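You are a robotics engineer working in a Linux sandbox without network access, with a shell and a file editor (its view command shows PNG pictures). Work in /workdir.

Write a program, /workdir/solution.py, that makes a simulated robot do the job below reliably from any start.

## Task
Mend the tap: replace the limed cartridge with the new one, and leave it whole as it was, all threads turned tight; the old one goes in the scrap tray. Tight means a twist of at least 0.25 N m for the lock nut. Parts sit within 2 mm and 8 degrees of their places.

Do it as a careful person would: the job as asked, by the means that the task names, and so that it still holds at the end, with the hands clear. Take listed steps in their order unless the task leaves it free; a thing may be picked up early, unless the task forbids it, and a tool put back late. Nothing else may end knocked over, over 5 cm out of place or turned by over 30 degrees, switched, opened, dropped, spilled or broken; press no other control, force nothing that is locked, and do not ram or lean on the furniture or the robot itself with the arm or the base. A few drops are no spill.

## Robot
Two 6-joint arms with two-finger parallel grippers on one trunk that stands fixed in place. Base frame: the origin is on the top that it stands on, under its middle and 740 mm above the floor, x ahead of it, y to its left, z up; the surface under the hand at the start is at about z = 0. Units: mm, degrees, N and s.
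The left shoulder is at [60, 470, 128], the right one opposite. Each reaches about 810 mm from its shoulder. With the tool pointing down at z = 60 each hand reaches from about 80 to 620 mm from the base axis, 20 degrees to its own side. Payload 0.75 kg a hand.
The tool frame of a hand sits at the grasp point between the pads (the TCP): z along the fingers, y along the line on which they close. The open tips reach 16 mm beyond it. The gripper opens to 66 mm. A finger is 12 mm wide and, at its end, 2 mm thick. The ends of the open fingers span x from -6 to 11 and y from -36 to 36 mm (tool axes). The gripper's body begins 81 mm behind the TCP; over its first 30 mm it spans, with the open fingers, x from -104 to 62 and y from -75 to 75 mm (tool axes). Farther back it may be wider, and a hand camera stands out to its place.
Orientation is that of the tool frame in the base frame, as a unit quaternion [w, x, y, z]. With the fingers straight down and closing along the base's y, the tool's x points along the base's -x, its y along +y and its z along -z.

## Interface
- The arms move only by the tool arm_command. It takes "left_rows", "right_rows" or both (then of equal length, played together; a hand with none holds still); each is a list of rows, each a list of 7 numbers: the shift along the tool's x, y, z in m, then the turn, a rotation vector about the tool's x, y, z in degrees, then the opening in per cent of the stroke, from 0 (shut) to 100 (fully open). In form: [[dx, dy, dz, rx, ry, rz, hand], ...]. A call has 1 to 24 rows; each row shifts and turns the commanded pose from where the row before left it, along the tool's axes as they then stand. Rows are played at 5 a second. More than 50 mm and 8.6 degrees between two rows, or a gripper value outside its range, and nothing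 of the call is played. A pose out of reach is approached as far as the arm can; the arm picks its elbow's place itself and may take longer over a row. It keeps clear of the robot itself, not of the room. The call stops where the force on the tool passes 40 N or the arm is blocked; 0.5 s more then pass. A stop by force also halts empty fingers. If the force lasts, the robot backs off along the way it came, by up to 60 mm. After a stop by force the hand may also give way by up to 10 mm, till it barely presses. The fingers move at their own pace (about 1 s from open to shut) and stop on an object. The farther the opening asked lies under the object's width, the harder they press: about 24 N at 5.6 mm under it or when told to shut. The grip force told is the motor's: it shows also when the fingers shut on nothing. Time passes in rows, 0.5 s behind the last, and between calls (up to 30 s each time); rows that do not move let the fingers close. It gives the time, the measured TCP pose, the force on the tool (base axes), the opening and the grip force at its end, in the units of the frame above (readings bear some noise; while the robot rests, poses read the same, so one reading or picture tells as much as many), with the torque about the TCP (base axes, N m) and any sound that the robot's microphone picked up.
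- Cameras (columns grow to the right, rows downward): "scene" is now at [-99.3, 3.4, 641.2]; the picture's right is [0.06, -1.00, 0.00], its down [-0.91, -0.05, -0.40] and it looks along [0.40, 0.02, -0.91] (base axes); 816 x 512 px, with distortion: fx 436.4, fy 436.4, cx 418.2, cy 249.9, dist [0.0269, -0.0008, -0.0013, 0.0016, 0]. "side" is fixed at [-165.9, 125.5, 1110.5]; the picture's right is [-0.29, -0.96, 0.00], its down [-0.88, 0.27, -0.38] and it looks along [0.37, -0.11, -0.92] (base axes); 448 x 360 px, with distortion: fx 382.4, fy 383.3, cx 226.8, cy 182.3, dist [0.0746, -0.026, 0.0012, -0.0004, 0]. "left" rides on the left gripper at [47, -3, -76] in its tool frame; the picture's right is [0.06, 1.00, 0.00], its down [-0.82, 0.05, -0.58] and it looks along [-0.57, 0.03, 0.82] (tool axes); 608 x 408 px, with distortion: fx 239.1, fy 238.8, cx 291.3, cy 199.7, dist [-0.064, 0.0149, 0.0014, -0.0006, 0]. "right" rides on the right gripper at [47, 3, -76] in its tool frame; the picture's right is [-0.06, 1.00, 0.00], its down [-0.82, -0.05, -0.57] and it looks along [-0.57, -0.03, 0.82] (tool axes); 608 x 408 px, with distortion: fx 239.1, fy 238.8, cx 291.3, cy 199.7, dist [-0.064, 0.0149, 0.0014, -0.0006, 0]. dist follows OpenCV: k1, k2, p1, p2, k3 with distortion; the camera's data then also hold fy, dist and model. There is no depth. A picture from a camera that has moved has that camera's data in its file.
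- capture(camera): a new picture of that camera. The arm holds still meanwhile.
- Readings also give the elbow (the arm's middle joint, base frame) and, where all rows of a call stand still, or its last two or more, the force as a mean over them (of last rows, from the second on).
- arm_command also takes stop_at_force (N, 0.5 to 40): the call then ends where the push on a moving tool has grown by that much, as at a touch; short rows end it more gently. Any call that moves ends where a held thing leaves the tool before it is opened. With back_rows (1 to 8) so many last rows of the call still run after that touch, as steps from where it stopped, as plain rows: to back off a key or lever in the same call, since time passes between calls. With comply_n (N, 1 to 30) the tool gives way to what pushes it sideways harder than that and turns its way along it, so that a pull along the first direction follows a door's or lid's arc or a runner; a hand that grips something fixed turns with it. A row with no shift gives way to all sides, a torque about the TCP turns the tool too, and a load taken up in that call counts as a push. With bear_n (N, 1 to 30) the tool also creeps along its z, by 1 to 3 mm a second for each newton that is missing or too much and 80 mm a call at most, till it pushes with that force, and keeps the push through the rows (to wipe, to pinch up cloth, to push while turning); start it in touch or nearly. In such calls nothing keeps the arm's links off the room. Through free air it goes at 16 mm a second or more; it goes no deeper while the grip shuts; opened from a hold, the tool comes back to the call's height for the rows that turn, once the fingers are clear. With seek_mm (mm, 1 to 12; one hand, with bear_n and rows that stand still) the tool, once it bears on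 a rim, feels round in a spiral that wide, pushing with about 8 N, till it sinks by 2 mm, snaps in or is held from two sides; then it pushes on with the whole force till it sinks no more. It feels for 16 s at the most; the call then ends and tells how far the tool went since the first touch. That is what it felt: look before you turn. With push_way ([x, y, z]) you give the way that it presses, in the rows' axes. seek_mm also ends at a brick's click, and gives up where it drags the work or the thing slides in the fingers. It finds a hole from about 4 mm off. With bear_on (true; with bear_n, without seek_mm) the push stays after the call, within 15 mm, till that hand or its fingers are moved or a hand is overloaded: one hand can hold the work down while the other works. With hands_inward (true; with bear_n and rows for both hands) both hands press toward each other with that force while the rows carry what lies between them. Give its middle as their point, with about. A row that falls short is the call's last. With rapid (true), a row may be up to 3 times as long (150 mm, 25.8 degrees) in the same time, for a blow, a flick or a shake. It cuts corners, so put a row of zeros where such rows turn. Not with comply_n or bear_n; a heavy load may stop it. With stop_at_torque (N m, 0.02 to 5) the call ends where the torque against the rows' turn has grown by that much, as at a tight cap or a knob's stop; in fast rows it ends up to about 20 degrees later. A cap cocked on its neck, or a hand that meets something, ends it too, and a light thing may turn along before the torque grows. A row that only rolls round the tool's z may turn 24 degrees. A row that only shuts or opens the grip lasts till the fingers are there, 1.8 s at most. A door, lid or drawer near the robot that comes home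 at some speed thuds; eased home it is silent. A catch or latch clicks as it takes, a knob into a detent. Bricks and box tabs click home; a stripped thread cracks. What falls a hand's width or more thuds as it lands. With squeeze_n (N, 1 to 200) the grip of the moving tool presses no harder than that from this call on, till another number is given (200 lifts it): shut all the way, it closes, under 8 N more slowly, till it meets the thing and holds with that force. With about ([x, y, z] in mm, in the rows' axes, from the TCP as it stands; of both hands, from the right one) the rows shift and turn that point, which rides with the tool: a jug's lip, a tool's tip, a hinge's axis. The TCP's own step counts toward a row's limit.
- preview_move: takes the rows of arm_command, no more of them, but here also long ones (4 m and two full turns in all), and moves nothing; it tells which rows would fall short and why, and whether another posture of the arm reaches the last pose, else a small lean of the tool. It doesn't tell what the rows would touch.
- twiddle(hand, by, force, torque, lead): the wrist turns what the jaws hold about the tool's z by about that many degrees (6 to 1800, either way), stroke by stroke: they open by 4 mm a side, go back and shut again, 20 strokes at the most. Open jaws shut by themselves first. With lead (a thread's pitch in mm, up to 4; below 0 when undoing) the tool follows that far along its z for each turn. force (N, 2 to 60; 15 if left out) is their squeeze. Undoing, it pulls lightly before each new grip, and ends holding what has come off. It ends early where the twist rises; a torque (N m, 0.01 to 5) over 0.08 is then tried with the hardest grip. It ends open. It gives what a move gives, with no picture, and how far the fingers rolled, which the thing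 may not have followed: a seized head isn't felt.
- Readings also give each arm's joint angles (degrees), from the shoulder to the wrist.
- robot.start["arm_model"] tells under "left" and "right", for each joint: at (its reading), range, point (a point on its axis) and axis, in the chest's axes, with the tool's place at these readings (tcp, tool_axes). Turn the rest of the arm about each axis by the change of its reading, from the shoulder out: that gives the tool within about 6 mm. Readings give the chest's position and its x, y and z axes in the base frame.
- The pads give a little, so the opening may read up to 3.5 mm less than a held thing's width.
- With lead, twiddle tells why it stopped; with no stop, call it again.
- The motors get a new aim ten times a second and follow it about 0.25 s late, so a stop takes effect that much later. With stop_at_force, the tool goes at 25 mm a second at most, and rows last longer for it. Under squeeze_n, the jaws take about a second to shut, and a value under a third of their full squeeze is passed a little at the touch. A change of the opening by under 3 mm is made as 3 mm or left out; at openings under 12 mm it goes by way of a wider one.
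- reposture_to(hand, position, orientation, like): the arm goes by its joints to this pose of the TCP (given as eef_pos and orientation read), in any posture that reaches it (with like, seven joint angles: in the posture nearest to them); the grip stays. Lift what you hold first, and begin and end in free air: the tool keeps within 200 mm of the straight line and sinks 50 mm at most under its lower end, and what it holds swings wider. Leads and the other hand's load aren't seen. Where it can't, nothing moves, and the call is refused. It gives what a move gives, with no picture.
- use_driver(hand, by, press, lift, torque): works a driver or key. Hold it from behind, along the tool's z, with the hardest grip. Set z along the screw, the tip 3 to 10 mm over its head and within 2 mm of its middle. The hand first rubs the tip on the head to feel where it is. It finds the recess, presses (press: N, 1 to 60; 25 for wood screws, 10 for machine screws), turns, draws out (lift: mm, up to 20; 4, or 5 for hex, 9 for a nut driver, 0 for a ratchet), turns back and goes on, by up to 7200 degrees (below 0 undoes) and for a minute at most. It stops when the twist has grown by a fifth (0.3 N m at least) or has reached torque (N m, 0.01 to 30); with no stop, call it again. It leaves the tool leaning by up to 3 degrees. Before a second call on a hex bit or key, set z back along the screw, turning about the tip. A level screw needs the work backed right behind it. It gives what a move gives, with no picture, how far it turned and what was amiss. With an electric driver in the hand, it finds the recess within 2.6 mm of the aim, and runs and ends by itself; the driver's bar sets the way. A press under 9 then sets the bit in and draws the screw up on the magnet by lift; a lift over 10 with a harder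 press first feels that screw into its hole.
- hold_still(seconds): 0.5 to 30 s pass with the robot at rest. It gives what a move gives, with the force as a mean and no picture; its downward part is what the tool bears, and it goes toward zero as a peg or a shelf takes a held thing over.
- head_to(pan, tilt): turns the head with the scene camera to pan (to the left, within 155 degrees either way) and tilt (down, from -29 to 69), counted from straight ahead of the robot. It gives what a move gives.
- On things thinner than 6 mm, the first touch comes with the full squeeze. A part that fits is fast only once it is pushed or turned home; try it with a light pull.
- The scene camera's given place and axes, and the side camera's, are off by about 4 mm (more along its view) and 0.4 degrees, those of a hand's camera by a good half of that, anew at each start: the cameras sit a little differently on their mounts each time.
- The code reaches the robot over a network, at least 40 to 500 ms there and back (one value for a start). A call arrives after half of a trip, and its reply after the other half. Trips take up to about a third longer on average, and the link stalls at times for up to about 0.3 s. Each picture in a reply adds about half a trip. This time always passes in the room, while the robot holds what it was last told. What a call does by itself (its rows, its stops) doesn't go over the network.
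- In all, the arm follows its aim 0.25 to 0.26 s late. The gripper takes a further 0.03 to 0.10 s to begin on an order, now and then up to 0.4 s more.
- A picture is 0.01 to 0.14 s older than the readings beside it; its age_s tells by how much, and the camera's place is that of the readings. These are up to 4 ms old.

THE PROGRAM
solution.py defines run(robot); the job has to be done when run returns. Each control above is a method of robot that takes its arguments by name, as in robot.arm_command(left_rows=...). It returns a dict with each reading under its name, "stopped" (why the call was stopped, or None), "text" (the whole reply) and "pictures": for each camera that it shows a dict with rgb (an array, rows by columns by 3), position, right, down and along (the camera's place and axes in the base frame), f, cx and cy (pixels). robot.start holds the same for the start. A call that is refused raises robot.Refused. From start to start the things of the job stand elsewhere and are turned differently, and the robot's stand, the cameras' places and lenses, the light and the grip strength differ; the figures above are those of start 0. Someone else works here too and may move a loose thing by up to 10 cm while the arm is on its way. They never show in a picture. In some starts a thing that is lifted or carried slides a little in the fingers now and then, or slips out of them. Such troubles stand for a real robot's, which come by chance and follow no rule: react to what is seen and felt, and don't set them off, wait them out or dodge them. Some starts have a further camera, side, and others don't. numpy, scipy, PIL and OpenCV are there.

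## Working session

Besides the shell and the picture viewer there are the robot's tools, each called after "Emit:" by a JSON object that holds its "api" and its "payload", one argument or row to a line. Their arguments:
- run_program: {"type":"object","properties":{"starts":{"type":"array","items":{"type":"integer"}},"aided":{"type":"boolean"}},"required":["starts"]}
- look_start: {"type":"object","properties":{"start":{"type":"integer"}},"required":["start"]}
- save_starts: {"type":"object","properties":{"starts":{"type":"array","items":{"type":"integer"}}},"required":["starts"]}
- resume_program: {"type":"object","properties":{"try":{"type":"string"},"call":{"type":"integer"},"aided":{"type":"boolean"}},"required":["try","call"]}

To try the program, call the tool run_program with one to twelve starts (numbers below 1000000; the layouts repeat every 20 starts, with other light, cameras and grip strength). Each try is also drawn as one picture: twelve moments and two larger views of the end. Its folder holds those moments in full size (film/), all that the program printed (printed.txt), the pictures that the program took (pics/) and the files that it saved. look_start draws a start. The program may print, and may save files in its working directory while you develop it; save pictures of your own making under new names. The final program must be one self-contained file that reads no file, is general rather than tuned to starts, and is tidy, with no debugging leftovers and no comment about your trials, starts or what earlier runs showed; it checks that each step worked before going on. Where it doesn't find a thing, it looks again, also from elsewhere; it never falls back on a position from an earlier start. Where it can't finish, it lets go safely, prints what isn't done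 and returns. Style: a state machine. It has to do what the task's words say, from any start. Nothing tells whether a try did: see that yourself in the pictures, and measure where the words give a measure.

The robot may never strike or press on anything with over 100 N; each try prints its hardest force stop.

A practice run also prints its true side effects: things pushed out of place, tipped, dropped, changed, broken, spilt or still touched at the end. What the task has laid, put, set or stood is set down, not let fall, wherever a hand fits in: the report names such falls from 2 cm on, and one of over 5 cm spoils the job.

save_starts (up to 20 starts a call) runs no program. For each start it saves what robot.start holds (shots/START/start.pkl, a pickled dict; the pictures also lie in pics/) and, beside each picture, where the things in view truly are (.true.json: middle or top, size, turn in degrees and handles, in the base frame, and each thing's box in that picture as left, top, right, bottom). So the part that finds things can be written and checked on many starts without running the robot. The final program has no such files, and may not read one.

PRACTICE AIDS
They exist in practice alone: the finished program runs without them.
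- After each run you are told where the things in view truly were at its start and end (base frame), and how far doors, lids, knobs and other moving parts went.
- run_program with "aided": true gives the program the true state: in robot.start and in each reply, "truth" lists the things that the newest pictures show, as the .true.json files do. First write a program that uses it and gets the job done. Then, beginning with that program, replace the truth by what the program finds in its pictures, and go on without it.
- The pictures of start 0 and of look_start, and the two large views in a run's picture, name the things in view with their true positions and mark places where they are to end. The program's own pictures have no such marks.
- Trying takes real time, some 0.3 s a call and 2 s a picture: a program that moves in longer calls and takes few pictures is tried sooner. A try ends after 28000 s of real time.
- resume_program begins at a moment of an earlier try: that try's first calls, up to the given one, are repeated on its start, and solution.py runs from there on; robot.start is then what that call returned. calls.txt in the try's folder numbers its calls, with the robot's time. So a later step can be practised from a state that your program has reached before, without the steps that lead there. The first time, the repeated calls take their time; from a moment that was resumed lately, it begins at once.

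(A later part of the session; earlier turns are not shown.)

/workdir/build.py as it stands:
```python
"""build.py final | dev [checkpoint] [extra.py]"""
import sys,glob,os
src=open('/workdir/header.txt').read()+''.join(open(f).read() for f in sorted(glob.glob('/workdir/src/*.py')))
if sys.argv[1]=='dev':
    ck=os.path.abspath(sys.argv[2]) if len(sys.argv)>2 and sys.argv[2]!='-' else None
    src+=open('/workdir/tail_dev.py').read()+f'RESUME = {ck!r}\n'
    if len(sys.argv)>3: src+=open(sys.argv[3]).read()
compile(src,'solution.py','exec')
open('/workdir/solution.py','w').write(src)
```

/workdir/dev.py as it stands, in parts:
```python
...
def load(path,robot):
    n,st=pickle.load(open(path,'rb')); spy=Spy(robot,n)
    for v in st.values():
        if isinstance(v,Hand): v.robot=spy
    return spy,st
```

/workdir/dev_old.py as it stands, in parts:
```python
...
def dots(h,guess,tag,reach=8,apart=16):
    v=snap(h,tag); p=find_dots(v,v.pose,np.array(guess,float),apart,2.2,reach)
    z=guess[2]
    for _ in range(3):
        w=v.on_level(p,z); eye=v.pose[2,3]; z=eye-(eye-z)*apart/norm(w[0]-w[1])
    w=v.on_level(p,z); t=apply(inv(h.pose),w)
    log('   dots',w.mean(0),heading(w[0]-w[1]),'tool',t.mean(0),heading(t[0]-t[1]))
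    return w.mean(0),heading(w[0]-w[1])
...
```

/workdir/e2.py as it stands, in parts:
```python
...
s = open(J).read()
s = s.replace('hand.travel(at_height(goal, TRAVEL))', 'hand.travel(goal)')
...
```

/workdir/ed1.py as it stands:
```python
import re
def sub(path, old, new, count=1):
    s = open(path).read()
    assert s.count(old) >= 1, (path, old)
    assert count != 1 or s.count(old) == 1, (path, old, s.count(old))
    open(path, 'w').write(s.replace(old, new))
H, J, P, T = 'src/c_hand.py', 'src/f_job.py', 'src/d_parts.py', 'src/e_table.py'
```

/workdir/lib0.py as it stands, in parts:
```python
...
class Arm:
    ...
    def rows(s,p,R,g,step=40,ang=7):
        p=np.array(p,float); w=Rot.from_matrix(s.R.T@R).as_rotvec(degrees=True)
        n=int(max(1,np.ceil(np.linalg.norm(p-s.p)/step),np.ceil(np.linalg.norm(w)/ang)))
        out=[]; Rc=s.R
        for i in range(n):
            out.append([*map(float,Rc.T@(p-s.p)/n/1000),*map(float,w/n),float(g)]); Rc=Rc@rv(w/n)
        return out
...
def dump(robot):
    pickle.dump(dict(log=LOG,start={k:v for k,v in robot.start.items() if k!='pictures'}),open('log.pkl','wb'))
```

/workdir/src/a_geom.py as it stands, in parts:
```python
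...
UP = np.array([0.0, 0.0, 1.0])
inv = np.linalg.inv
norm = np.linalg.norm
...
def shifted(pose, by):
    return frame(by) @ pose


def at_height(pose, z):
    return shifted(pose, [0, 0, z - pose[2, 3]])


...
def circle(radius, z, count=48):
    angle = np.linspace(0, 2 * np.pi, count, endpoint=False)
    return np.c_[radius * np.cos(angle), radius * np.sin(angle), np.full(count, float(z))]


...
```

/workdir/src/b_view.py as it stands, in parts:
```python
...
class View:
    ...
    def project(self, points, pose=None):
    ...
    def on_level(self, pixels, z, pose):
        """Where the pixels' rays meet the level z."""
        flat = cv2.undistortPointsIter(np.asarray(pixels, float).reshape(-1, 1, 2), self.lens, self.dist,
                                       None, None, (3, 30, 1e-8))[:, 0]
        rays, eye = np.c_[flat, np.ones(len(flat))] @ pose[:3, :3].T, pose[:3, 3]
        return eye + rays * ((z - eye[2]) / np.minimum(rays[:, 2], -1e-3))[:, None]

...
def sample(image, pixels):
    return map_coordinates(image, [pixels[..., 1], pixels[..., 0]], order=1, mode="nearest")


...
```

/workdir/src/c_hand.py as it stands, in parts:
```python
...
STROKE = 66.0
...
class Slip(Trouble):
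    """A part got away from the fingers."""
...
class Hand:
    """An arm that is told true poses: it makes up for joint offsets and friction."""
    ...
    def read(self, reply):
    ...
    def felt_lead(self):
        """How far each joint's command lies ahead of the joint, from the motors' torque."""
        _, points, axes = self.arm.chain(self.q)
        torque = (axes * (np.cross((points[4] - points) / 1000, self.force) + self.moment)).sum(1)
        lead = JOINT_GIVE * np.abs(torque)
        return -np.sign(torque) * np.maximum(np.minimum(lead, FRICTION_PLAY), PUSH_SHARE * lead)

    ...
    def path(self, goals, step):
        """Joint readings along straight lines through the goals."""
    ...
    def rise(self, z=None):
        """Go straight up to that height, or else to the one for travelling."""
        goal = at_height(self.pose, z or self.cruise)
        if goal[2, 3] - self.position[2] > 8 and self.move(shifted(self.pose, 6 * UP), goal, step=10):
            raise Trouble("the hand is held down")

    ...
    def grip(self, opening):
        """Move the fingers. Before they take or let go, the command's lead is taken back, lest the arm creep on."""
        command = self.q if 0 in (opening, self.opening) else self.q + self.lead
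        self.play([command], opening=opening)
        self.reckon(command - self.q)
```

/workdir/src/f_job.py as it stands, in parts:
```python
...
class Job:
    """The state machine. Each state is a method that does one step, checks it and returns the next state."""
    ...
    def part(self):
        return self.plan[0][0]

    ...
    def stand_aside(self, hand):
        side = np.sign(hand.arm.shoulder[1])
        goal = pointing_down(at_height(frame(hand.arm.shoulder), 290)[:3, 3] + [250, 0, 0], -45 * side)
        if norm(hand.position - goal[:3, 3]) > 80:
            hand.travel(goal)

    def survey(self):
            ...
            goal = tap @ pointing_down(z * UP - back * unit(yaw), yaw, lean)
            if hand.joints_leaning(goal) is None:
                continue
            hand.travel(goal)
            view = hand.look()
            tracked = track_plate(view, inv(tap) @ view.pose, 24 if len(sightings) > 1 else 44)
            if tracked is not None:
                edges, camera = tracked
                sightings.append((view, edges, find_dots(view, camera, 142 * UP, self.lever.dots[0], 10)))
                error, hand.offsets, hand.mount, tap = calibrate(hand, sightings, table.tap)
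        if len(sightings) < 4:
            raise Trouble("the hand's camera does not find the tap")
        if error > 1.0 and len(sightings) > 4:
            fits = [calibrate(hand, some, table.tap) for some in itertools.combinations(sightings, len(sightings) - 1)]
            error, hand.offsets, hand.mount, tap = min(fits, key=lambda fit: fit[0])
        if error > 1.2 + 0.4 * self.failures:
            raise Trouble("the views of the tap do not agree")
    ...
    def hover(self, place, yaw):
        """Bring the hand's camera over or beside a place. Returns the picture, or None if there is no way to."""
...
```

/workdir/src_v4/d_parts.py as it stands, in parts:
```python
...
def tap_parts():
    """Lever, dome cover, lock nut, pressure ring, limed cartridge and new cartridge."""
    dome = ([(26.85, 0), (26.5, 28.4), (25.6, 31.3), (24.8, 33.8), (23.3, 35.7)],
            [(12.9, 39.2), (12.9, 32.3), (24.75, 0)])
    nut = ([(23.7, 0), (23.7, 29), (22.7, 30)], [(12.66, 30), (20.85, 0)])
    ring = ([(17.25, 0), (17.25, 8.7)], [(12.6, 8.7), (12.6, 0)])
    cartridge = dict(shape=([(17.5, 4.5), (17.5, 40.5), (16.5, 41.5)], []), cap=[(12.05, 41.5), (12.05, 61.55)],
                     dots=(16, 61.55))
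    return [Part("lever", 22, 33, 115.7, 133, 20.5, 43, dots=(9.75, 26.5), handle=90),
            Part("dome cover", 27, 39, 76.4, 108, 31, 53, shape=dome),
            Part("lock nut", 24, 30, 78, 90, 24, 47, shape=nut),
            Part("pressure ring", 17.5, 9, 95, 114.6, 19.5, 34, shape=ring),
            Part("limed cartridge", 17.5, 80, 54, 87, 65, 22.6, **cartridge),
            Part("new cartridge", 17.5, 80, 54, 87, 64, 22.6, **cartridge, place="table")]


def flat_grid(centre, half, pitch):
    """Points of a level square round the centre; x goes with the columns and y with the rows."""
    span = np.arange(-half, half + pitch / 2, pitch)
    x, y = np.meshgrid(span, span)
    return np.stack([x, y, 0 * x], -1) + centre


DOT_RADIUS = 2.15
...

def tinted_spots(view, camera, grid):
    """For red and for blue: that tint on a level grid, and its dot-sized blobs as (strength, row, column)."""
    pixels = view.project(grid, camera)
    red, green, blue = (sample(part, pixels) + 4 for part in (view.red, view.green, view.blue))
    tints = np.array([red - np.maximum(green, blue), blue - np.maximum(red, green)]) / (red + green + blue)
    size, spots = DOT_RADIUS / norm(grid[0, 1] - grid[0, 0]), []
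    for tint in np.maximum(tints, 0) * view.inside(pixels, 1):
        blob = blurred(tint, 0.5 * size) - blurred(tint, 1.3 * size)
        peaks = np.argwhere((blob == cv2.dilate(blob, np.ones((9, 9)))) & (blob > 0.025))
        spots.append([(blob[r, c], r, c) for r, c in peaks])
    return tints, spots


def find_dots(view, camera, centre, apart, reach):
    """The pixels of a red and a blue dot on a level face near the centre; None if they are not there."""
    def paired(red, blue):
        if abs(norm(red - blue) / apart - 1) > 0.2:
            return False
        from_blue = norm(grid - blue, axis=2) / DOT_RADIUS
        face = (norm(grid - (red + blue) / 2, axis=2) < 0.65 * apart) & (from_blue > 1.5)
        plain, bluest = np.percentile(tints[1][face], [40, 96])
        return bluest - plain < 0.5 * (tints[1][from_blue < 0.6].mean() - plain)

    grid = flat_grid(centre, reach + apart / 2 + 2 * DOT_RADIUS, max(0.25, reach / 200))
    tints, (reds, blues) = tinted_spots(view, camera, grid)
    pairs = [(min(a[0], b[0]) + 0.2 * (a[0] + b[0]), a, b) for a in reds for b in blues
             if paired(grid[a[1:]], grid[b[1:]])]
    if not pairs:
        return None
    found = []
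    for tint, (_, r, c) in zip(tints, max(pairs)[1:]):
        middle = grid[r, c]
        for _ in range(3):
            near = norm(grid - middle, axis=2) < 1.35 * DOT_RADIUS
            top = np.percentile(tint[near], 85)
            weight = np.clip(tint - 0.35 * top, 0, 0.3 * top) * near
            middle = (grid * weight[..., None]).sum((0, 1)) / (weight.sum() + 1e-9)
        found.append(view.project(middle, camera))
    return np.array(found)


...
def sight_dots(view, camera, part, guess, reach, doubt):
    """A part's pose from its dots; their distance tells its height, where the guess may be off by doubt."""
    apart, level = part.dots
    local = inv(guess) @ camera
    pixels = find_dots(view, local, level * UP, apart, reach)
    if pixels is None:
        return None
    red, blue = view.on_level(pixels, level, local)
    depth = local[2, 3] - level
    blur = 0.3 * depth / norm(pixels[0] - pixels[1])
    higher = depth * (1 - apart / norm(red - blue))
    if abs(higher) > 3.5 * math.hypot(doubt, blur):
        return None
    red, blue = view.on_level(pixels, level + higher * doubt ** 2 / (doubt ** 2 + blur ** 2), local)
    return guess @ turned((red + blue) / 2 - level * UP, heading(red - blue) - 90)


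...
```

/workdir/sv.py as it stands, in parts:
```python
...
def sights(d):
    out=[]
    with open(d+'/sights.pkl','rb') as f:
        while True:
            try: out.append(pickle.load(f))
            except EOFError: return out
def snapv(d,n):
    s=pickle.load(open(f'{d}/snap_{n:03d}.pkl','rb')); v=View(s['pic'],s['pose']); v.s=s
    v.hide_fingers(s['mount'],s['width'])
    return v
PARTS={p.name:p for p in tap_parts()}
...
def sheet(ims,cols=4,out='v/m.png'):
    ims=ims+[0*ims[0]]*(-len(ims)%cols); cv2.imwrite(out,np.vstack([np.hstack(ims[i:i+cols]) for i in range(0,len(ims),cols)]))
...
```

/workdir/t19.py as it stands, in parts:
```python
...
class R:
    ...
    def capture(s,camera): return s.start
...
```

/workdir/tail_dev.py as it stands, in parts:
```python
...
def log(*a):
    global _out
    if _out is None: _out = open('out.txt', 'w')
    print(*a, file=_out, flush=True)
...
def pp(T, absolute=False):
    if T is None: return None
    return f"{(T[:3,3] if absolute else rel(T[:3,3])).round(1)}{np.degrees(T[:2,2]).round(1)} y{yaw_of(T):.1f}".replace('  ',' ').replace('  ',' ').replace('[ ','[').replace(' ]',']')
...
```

View /workdir/v/m.png

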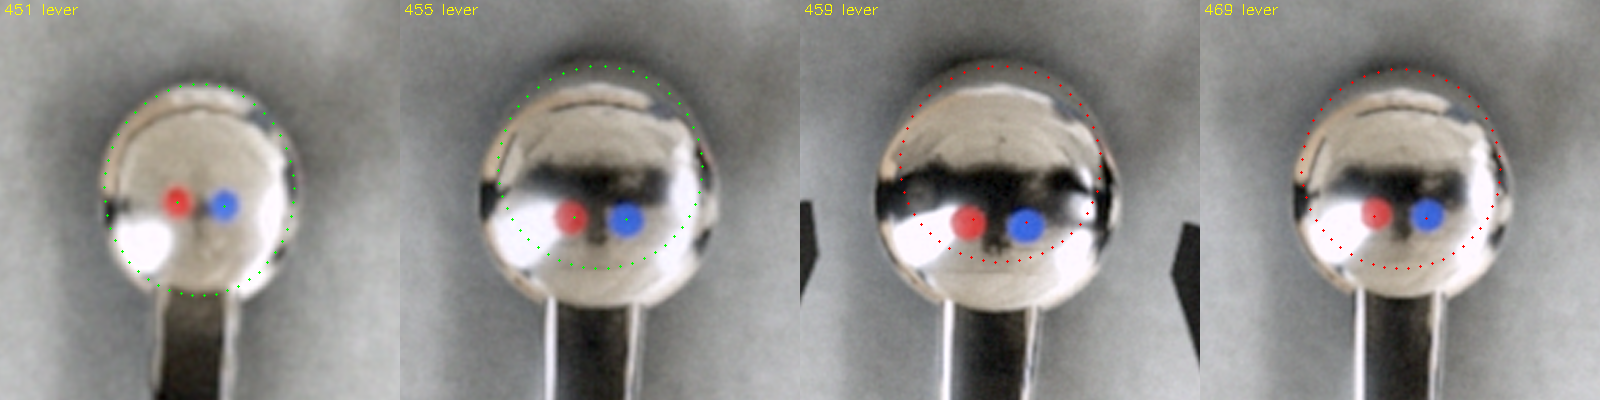

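```bash
cd /workdir && cat dev.py | head -12; cat > t36.py <<'EOF'
from sv import *
d='runs/049_start41'; ims=[]
for name,n,cam,pn,a,k,r in sights(d):
    if pn=='lever' and n in (451,455,459,469):
        v=snapv(d,n); part=PARTS[pn]; guess,reach,doubt=a
        local=inv(guess)@cam; px=find_dots(v,local,26.5*UP,9.75,reach)
        if px is None: print(n,None); continue
        red,blue=v.on_level(px,26.5,local); depth=local[2,3]-26.5
        print(n,px.ravel(),norm(red-blue),depth*(1-9.75/norm(red-blue)),guess[2,3],cam[2,3])
        c=px.mean(0); h=norm(px[0]-px[1])*1.1; k=400/(2*h); M=np.array([[k,0,200-k*c[0]],[0,k,200-k*c[1]]])
        im=cv2.warpAffine(v.s['pic']['rgb'][:,:,::-1],M,(400,400),flags=cv2.INTER_NEAREST)
        for p in px: cv2.circle(im,tuple((M@[*p,1]).round().astype(int)),3,(0,255,0),-1)
        ims.append(im)
sheet(ims,4)
EOF
python3 t36.py; grep -a 'calibrate\|sight_' runs/049_start41/out.txt | sed 's/  */ /g' | head -40 | cut -c1-150
```

```text
"""development helpers: logging, checkpoints"""
import os,pickle,glob,numpy as np
for f in sorted(glob.glob('/workdir/src/*.py')): exec(compile(open(f).read(),f,'exec'))
np.set_printoptions(suppress=True,linewidth=220,precision=2)
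_out=None
def log(*a):
    global _out
    if _out is None: _out=open('out.txt','w')
    print(*a,file=_out,flush=True)
class Spy:
    def __init__(s,r,n=0): s.r=r; s.n=n; s.start=r.start; s.Refused=r.Refused; s.views=[]; s.truth={}
    def __getattr__(s,k):
451 [287.72  60.92 298.78  61.79] 9.58792293789835 -3.9630571271082125 0.0 260.9408631331885
455 [283.21 136.2  300.16 136.94] 8.883407516006706 -11.767977358522291 -0.5327353904286269 146.60036545666193
459 None
469 None
 calibrate 1 0.24 [233.7 120. 0.][0. 0.] y-0.8 off=[-0.11 0.05 -0.71 0.99 -0.15 -0.4 ]
 calibrate 2 1.19 [236.5 117.3 0.][0. 0.] y-0.9 off=[-0.31 -1.43 1.2 3.1 -1.09 -0.77]
 calibrate 3 1.20 [234.3 117.5 0.][0. 0.] y-0.7 off=[-0.05 -1.58 1.48 3.18 -1.23 -0.29]
 calibrate 4 1.28 [233.3 114.1 0.][0. 0.] y-0.5 off=[-0.04 -0.52 0.18 3.56 -0.6 -0.05]
 calibrate 5 1.25 [233.3 113.6 0.][0. 0.] y-0.5 off=[-0.04 -0.61 0.26 3.6 -0.71 -0.17]
 calibrate 6 1.24 [234. 113.4 0.][0. 0.] y-0.5 off=[-0.15 -0.58 0.21 3.62 -0.73 -0.36]
 calibrate 5 1.25 [233.3 113.6 0.][0. 0.] y-0.5 off=[-0.04 -0.61 0.26 3.6 -0.71 -0.17]
 calibrate 5 1.26 [234.2 114.4 0.][0. 0.] y-0.6 off=[-0.27 -0.53 0.17 3.63 -0.6 -0.49]
 calibrate 5 1.23 [234.5 114.7 0.][0. 0.] y-0.6 off=[-0.25 -1.08 0.82 3.57 -1.08 -0.59]
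 calibrate 5 1.24 [235.5 114. 0.][0. 0.] y-0.7 off=[-0.44 -0.5 0.07 3.69 -0.61 -0.91]
 calibrate 5 1.21 [232.2 111.9 0.][0. 0.] y-0.3 off=[ 0.24 -0.27 -0.26 3.52 -0.46 0.34]
 calibrate 5 0.49 [234.2 113.8 0.][0. 0.] y-0.6 off=[-0.23 -0.54 0.18 3.66 -0.69 -0.48]
 sight_dots lever: [-0.3 0.1 20.][-0.2 0.] y-179.4
 sight_round dome cover: [0.8 0.3 30.9][0.2 -0.2] y180.0 (0.44, 0.77, True)
 sight_dots limed cartridge: [-0.2 0.1 54.][0. 0.] y-0.5
 sight_round lock nut: [1.9 0.1 22.6][1.3 0.4] y-180.0 (0.57, 0.89, True)
 sight_dots limed cartridge: [-0.3 -0.2 53.5][0. 0.] y-0.7
 sight_dots limed cartridge: None
 sight_round pressure ring: [1.7 0.2 18.8][1.3 -0.3] y180.0 (0.6, 0.87, True)
 sight_dots limed cartridge: [1.5 0.2 64.4][0. 0.] y-178.7
 sight_cartridge limed cartridge: [92. -106. -0.3][-0.4 1.4] y91.0 (1.35,)
 sight_cartridge limed cartridge: [92.4 -104.9 -0.5][-0.2 1.2] y90.9 (1.18,)
 sight_cartridge limed cartridge: [92.5 -104.7 -1.3][-0.2 1.] y90.6 (1.17,)
 sight_dots limed cartridge: [5.7 -0.3 61.][-0.8 0.] y-179.6
 sight_cartridge new cartridge: [39.1 135.6 0.8][0.7 -0.6] y-38.5 (1.45,)
 sight_cartridge new cartridge: [40.5 135. 0.2][-0.3 -0.] y-38.7 (1.48,)
 sight_cartridge new cartridge: [40.4 135.1 -0.4][-0.5 0.] y-38.2 (1.51,)
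 sight_cartridge new cartridge: [0.2 0.3 62.9][-0.2 0.] y-160.2 (1.38,)
 sight_dots new cartridge: [-0.1 -0.1 54.1][0. 0.] y-0.2
 sight_round pressure ring: [-79.9 -120.8 0.7][-0.1 0.] y-0.6 (0.41, 0.68, True)
 sight_round pressure ring: [-79.8 -121. 0.3][-0.1 0.] y-0.6 (0.54, 0.87, True)
 sight_round pressure ring: [-79.8 -121.1 0.5][-0.1 0.] y-0.6 (0.54, 0.83, True)
 sight_round pressure ring: [0.4 0.2 17.4][0.9 -0.1] y180.0 (0.62, 0.88, True)
 sight_round lock nut: [-164.6 24.3 -3.5][0. -0.] y-0.6 (0.53, 0.82, True)
 sight_round lock nut: [-165. 23.3 -1.2][0.1 0.1] y-0.6 (0.45, 0.77, True)
 sight_round lock nut: [-164.9 23.5 -0.3][0.2 0.] y-0.6 (0.52, 0.81, True)
 sight_round lock nut: [1.8 0.2 22.4][0.6 0.] y-180.0 (0.58, 0.94, True)
 sight_round dome cover: [-45.3 120.5 -4.5][-0. 0.] y-0.6 (0.55, 0.66, True)
 sight_round dome cover: [-44.5 120.4 -0.9][-0.2 0.1] y-0.6 (0.41, 0.66, True)
 sight_round dome cover: [-44.2 120.6 -0.7][-0.1 -0.1] y-0.6 (0.43, 0.67, True)
```

View /workdir/v/m.png

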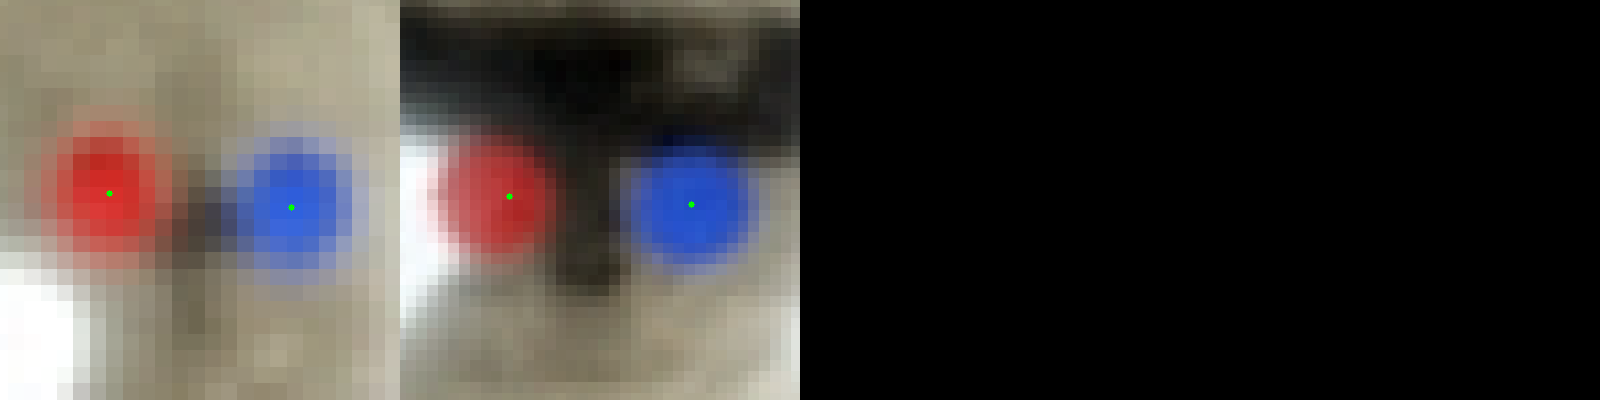

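```bash
cd /workdir && ls runs | sed 's/_.*//' | sort | uniq -c | tail -12 | tr '\n' ' '; df -h /workdir | tail -1; nproc; cat > t37.py <<'EOF'
from sv import *
import multiprocessing as mp
def refine(view,camera,px,level,mode):
    out=[]
    for i,p in enumerate(px):
        middle=view.on_level(p,level,camera)[0]
        grid=flat_grid(middle,2.2*DOT_RADIUS,0.15); pix=view.project(grid,camera)
        r,g,b=(sample(c,pix)+4 for c in (view.red,view.green,view.blue))
        if mode.startswith('lin'): r,g,b=(255*(c/255)**2.2 for c in (r,g,b))
        t=[r-np.maximum(g,b),b-np.maximum(r,g)][i]
        if mode.endswith('g'): t=[r-g,b-g][i]
        if mode=='norm': t=t/(r+g+b)
        if mode=='half': t=t/np.sqrt(r+g+b)
        for _ in range(4):
            near=norm(grid-middle,axis=2)<1.35*DOT_RADIUS
            top=np.percentile(t[near],85)
            w=np.clip(t-0.35*top,0,0.3*top)*near
            middle=(grid*w[...,None]).sum((0,1))/(w.sum()+1e-9)
        out.append(middle)
    return norm(out[0]-out[1])
MODES=['norm','half','raw','rawg','lin','ling']
def one(d):
    res=[]
    if not os.path.exists(d+'/sights.pkl'): return res
    for name,n,cam,pn,a,k,r in sights(d):
        if name!='sight_dots' or a[1]>30: continue
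        v=snapv(d,n); part=PARTS[pn]; guess,reach,doubt=a
        held=np.abs(cam-v.s['mount']).max()<1e-6
        if held: continue
        if pn=='lever':
            z=0 if guess[2,3]<50 else part.seat
            t=[t for t in v.s['truth'] or [] if t['name']=='tap lever']
            if not t or abs(t[0]['centre'][2]-(z+16.7))>1.2: continue
        else:
            z=54
            if abs(guess[2,3]-54)>.1: continue
        local=inv(at_height(guess,z))@cam; px=find_dots(v,local,part.dots[1]*UP,part.dots[0],reach)
        depth=local[2,3]-part.dots[1]
        res.append((d,n,pn,z,depth,None if px is None else [refine(v,local,px,part.dots[1],m) for m in MODES]))
    return res
if __name__=='__main__':
    with mp.Pool(4) as p: R=sum(p.map(one,sorted(glob.glob('runs/04[3-9]_*'))),[])
    pickle.dump(R,open('dots.pkl','wb'))
    for lab,f in (('lever far',lambda r:r[2]=='lever' and r[4]>170),('lever mid',lambda r:r[2]=='lever' and 105<r[4]<170),('lever near',lambda r:r[2]=='lever' and r[4]<105 and r[3]==0),('lever tap',lambda r:r[2]=='lever' and r[3]>0),('old',lambda r:r[2][0:2]=='li'),('new',lambda r:r[2][0]=='n')):
        A=np.array([r[5] for r in R if f(r) and r[5]]); print(lab,len(A),'none',[(r[0][5:],r[1]) for r in R if f(r) and not r[5]][:9]); m=np.median(A,0)
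        print('  med',m,'sd',A.std(0),'worst',np.abs(A-m).max(0))
EOF
python3 t37.py
```

```text
      1 038       1 039       1 040       1 041       6 042       1 043      12 044       1 045      12 046       1 047      12 048      12 049 /dev/vda        252G   28G   54G  34% /
2
lever far 36 none []
  med [ 9.6   9.68  9.82  9.82 10.11 10.11] sd [0.12 0.1  0.08 0.08 0.09 0.09] worst [0.37 0.29 0.23 0.23 0.22 0.22]
lever mid 56 none [('049_start41', 535)]
  med [ 9.65  9.75  9.86  9.87 10.13 10.14] sd [0.31 0.26 0.21 0.19 0.16 0.14] worst [0.8  0.64 0.51 0.44 0.35 0.27]
lever near 31 none [('049_start41', 483), ('049_start41', 511)]
  med [ 9.65  9.73  9.84  9.84 10.09 10.09] sd [0.32 0.24 0.18 0.16 0.13 0.11] worst [0.81 0.51 0.4  0.35 0.3  0.22]
lever tap 27 none []
  med [ 9.8   9.87  9.98  9.98 10.24 10.24] sd [0.19 0.16 0.13 0.12 0.1  0.09] worst [0.41 0.31 0.26 0.25 0.21 0.21]
old 79 none []
  med [15.93 16.12 16.4  16.4  17.56 17.56] sd [0.14 0.11 0.11 0.11 0.33 0.33] worst [0.5  0.38 0.35 0.35 0.7  0.7 ]
new 34 none [('048_start19', 263)]
  med [15.95 16.08 16.3  16.33 17.1  17.21] sd [0.22 0.21 0.2  0.2  0.36 0.35] worst [0.72 0.72 0.75 0.73 0.9  0.88]
```

```bash
cd /workdir && cat x_drop.py | head -50; ls runs | grep '^04[0-7]' | tr '\n' ' '; grep -a -h -B1 'TROUBLE Slip' runs/04[34689]_*/out.txt | grep -a 'left the tool' | sed 's/  */ /g;s/{.*//;s/the held.*//' | cut -c1-140
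```

```text
# drop experiments: one scripted release per layout, then pictures
class Done(BaseException): pass
def shots(job):
    h = job.worker
    h.grip(0); log('DROPPED width', h.width, h.robot.n)
    h.look(); h.grip(STROKE); h.rise(200)
    for yaw in (180, 90):
        g = job.table.tap @ pointing_down(200 * UP, yaw); h.travel(g); h.look()
    raise Done
def release(job):
    h = job.hand; h.load = None
    h.send([[0]*6], opening=h.width + 4)
    shots(job)
def run(robot):
    global JOB
    import sys, types
    if __name__ not in sys.modules or not hasattr(sys.modules[__name__], 'Job'):
        m = types.ModuleType(__name__); m.__dict__.update(globals()); sys.modules[__name__] = m
    JOB = job = Job(Spy(robot))
    lev = [*robot.start['left_eef_pos'][:2], *robot.start['right_eef_pos'][:2]]
    name, mode, lift = PLAN[min(PLAN, key=lambda p: norm(np.subtract(p, lev)))]
    log('PLAN', name, mode, lift)
    rise = Hand.rise
    def hooked(h, z=None):
        part = h.load
        if part is not None and part.name.startswith(name):
            if mode == 'over':
                h.move(shifted(job.axis @ frame((part.catch + lift) * UP) @ inv(part.held), [1.2, -1.0, 0]), step=5); release(job)
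            if mode == 'table':
                Hand.rise = rise; spot = job.table.free_spot(part, [(h, inv(part.held))]); g = spot @ inv(part.held)
                h.travel(g); h.move(shifted(g, lift * UP), step=15); release(job)
        return rise(h, z)
    Hand.rise = hooked
    feel = Hand.feel
    def felt(h, goal, force=12.0, step=8.0):
        part = h.load
        if part is not None and part.name.startswith(name) and mode == 'pull' and force == 16:
            feel(h, shifted(h.pose, (lift + 2) * UP), force, step); release(job)
        return feel(h, goal, force, step)
    Hand.feel = felt
    try: job.run()
    except Done: pass
040_start9 041_start9 042_start0 042_start12 042_start2 042_start5 042_start7 042_start9 043_start5 044_start1 044_start10 044_start11 044_start13 044_start14 044_start17 044_start20 044_start3 044_start35 044_start4 044_start6 044_start8 045_start0 046_start1 046_start11 046_start12 046_start13 046_start2 046_start3 046_start4 046_start5 046_start6 046_start7 046_start8 046_start9 047_start11  [28] l13 sforce=12 [75.6 141.2 41.][1.1 -0.9] y-178.6 F=[0 0 0] Mz=-0.01 w=0.0 STOP row 13 (left hand): 
 [462] l8 [1.2 76.2 178.8][-0. 1.1] y-179.9 F=[-1 2 -1] Mz=0.04 w=0.0 STOP row 4 (left hand): 
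 [79] l12 sforce=12 [-231.5 120. 108.4][0.1 0.4] y-179.9 F=[ 1 -1 1] Mz=-0.06 w=11.2 STOP row 7 (left hand): 
 [195] r12 [-72.9 -129. 146.4][-0. -0.2] y-125.5 F=[1 5 0] Mz=0.0 w=0.0 STOP row 9 (right hand): 
 [429] l17 [85. 144.6 64.4][-0.1 0.3] y179.7 F=[0 0 0] Mz=-0.01 w=0.0 STOP row 6 (left hand): 
 [36] l8 [69.1 118.5 186.8][-0.3 -0.7] y-178.3 F=[1 0 1] Mz=0.02 w=0.0 STOP row 5 (left hand): 
 [155] l9 sforce=16 [0.9 -0.5 148.4][-0.1 -0.6] y-179.3 F=[ 0 -1 0] Mz=-0.02 w=8.0 STOP row 8 (left hand): 
```

View /workdir/runs/049_start60/snap_212.png

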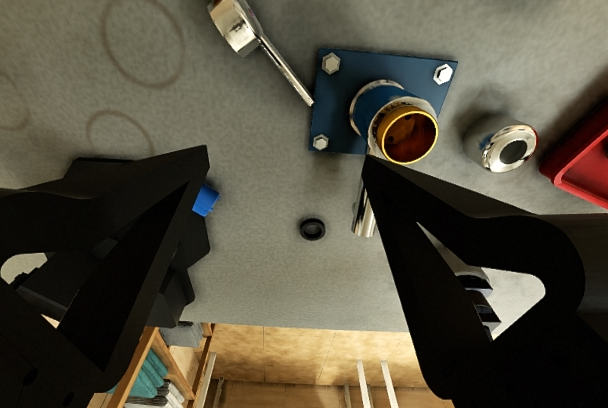

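View /workdir/runs/049_start46/snap_204.png

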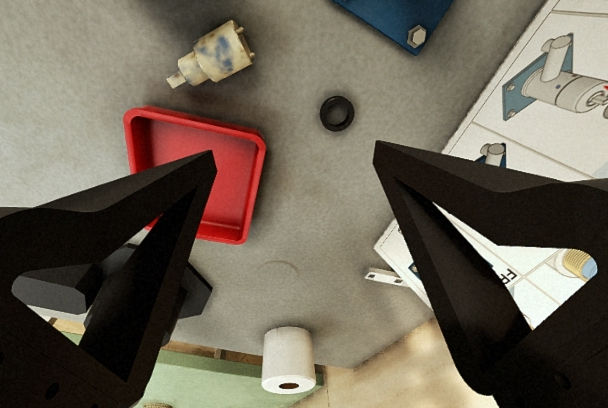

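```bash
cd /workdir && cp -r src src_v5 && cat > e7.py <<'EOF'
from ed1 import *
sub(P, '''    tints = np.array([red - np.maximum(green, blue), blue - np.maximum(red, green)]) / (red + green + blue)
''', '''    tints = np.array([red - np.maximum(green, blue), blue - np.maximum(red, green)])
    tints /= np.maximum(red + green + blue, 2 * np.median(view.grey))
''')
EOF
python3 e7.py; cat > t38.py <<'EOF'
from sv import *
import multiprocessing as mp
def one(d):
    res=[]
    if not os.path.exists(d+'/sights.pkl'): return res
    for name,n,cam,pn,a,k,r in sights(d):
        if name!='sight_dots' or a[1]>30: continue
        v=snapv(d,n); part=PARTS[pn]; guess,reach,doubt=a
        held=np.abs(cam-v.s['mount']).max()<1e-6
        if held:
            new=sight_dots(v,cam,part,guess,reach,doubt)
            if (new is None)!=(r is None) or (r is not None and norm((new-r)[:3,3])>3): print('held',d,n,pn,None if r is None else r[:3,3],None if new is None else new[:3,3])
            continue
        if pn=='lever':
            z=0 if guess[2,3]<50 else part.seat
            t=[t for t in v.s['truth'] or [] if t['name']=='tap lever']
            if not t or abs(t[0]['centre'][2]-(z+16.7))>1.2: continue
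        else:
            z=54
            if abs(guess[2,3]-54)>.1: continue
        local=inv(at_height(guess,z))@cam; px=find_dots(v,local,part.dots[1]*UP,part.dots[0],reach)
        depth=local[2,3]-part.dots[1]
        res.append((d,n,pn,z,depth,None if px is None else norm(np.subtract(*v.on_level(px,part.dots[1],local))),np.median(v.grey)))
    return res
if __name__=='__main__':
    with mp.Pool(2) as p: R=sum(p.map(one,sorted(glob.glob('runs/04[3-9]_*'))),[])
    print('grey',np.percentile([r[6] for r in R],[0,10,50,90,100]))
    for lab,f in (('lever far',lambda r:r[2]=='lever' and r[4]>170),('lever mid',lambda r:r[2]=='lever' and 105<r[4]<170),('lever near',lambda r:r[2]=='lever' and r[4]<105 and r[3]==0),('lever tap',lambda r:r[2]=='lever' and r[3]>0),('old',lambda r:r[2][0:2]=='li'),('new',lambda r:r[2][0]=='n')):
        A=np.array([r[5] for r in R if f(r) and r[5]]); m=np.median(A,0)
        print(lab,len(A),'none',[(r[0][5:],r[1]) for r in R if f(r) and not r[5]][:9],'med %.2f sd %.2f worst %.2f'%(m,A.std(0),np.abs(A-m).max(0)))
EOF
python3 t38.py
```

```text
held runs/044_start8 157 limed cartridge [15.85  5.64 57.09] None
held runs/048_start11 55 lever [ 1.48  0.25 36.57] None
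held runs/048_start29 172 limed cartridge [16.83  7.15 68.9 ] None
held runs/044_start14 153 limed cartridge [ 2.21  0.35 67.96] None
held runs/048_start18 43 lever None [ 0.98  0.43 34.63]
grey [ 36.32  57.62  80.63 105.48 125.28]
lever far 36 none [] med 9.59 sd 0.12 worst 0.37
lever mid 57 none [] med 9.68 sd 0.30 worst 0.74
lever near 33 none [] med 9.70 sd 0.27 worst 0.58
lever tap 27 none [] med 9.80 sd 0.20 worst 0.43
old 79 none [] med 16.05 sd 0.13 worst 0.40
new 35 none [] med 15.98 sd 0.61 worst 3.51
```

```bash
cd /workdir && cp src_v5/d_parts.py src/d_parts.py && cat > e7.py <<'EOF'
from ed1 import *
sub(P, '''def tinted_spots(view, camera, grid):
    """For red and for blue: that tint on a level grid, and its dot-sized blobs as (strength, row, column)."""
    pixels = view.project(grid, camera)
    red, green, blue = (sample(part, pixels) + 4 for part in (view.red, view.green, view.blue))
    tints = np.array([red - np.maximum(green, blue), blue - np.maximum(red, green)]) / (red + green + blue)
''', '''def tinted_spots(view, camera, grid, shiny=False):
    """For red and for blue: that tint on a level grid, and its dot-sized blobs as (strength, row, column).

    On a matt face the tint is weighed against the light there; on a shiny one, dark and bright are only reflections.
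    """
    pixels = view.project(grid, camera)
    red, green, blue = (sample(part, pixels) + 4 for part in (view.red, view.green, view.blue))
    tints = np.array([red - np.maximum(green, blue), blue - np.maximum(red, green)])
    tints /= 3 * np.median(view.grey) if shiny else red + green + blue
''')
sub(P, '''def find_dots(view, camera, centre, apart, reach):
    """The pixels of a red and a blue dot on a level face near the centre; None if they are not there."""
''', '''def find_dots(view, camera, part, reach):
    """The pixels of a part's red and blue dot, near the frame's origin; None if they are not there."""
''')
sub(P, '''    grid = flat_grid(centre, reach + apart / 2 + 2 * DOT_RADIUS, max(0.25, reach / 200))
    tints, (reds, blues) = tinted_spots(view, camera, grid)
''', '''    apart, level = part.dots
    grid = flat_grid(level * UP, reach + apart / 2 + 2 * DOT_RADIUS, max(0.25, reach / 200))
    tints, (reds, blues) = tinted_spots(view, camera, grid, shiny=part.cap is None)
''')
sub(P, "pixels = find_dots(view, local, level * UP, apart, reach)", "pixels = find_dots(view, local, part, reach)")
sub(P, "dots=(9.75, 26.5)", "dots=(9.88, 26.5)")
sub(J, "sightings.append((view, edges, find_dots(view, camera, 142 * UP, self.lever.dots[0], 10)))",
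 "sightings.append((view, edges, find_dots(view, shifted(camera, -self.lever.seat * UP), self.lever, 10)))")
EOF
python3 e7.py; sed -i 's/find_dots(v,local,part.dots\[1\]\*UP,part.dots\[0\],reach)/find_dots(v,local,part,reach)/' t38.py; python3 t38.py
```

```text
held runs/048_start11 48 lever None [ 1.94  0.16 36.05]
held runs/048_start18 36 lever None [ 0.65  0.42 34.12]
held runs/048_start18 43 lever None [ 1.57  0.33 33.18]
held runs/048_start18 50 lever [ 0.18  0.71 36.51] [ 1.39  0.37 33.6 ]
held runs/048_start25 37 lever None [ 0.55  0.18 33.98]
held runs/049_start46 35 lever None [-0.98  0.09 19.12]
grey [ 36.32  57.62  80.63 105.48 125.28]
lever far 36 none [] med 9.84 sd 0.07 worst 0.25
lever mid 57 none [] med 9.85 sd 0.22 worst 0.50
lever near 33 none [] med 9.83 sd 0.19 worst 0.43
lever tap 27 none [] med 9.96 sd 0.14 worst 0.25
old 79 none [] med 15.93 sd 0.14 worst 0.50
new 34 none [('048_start19', 263)] med 15.95 sd 0.22 worst 0.72
```

```bash
cd /workdir && cat > x_high.py <<'EOF'
# drop experiments from carrying height, while the hand moves
import random
class Done(BaseException): pass
HIGH = dict(rng=None, on=False, done=set())
_send2 = Hand.send
def send2(h, rows, **o):
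    if HIGH['on'] and len(rows) > 3:
        HIGH['on'] = False
        k = max(2, int(len(rows) * HIGH['rng'].uniform(0.45, 0.9))); w = 100 * min(66, h.width + 5) / 66
        h.read(h.robot.arm_command(**{f'{h.side}_rows': [[*map(float, r), 0.0 if i < k else w] for i, r in enumerate(rows[:k + 3])]}))
        h.lead = h.felt_lead(); log('!! DROP', h.load.name, pp(h.pose))
        raise Slip('dropped')
    return _send2(h, rows, **o)
Hand.send = send2
_travel = Hand.travel
def travel(h, goal):
    if HIGH['rng'] is None: HIGH['rng'] = random.Random(int(goal[0, 3] * 1000))
    if h.load is not None and h.load.name not in HIGH['done'] and norm((goal - h.pose)[:2, 3]) > 70:
        h.rise(); HIGH['on'] = True; HIGH['done'].add(h.load.name)
    return _travel(h, goal)
Hand.travel = travel
_choose = Job.choose
def choose(job):
    if 'limed cartridge' in HIGH['done'] and job.part is job.old: job.plan.pop(0)
    if 'new cartridge' in HIGH['done'] or (job.part is job.new and job.failures > 1): return job.photos
    return _choose(job)
def photos(job):
    for h in job.hands: job.stand_aside(h)
    job.robot.hold_still(seconds=3)
    r = job.robot.capture(camera='scene'); cv2.imwrite('scene_end.png', r['pictures']['scene']['rgb'][:, :, ::-1])
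    pickle.dump(r['pictures']['scene'], open('scene_end.pkl', 'wb'))
    truth = {t['name']: t for t in r['truth']}
    for name in ('tap lever', 'dome cover', 'lock nut', 'pressure ring', 'limed cartridge', 'cartridge'):
        t = truth.get(name); job.hand = job.worker; job.hand.grip(STROKE)
        if t is None: log('FELL', name, 'unseen'); continue
        try: v = job.hover(np.array(t['centre']) * [1, 1, 0] - [4, 0, 0], 180)
        except Trouble: v = None
        log('FELL', name, t['centre'], t['yaw'], None if v is None else v.n)
    raise Done
Job.choose, Job.photos = choose, photos
_run = run
def run(robot):
    try: _run(robot)
    except Done: pass
EOF
python3 build.py dev - x_high.py
```

```text
(no output)
```

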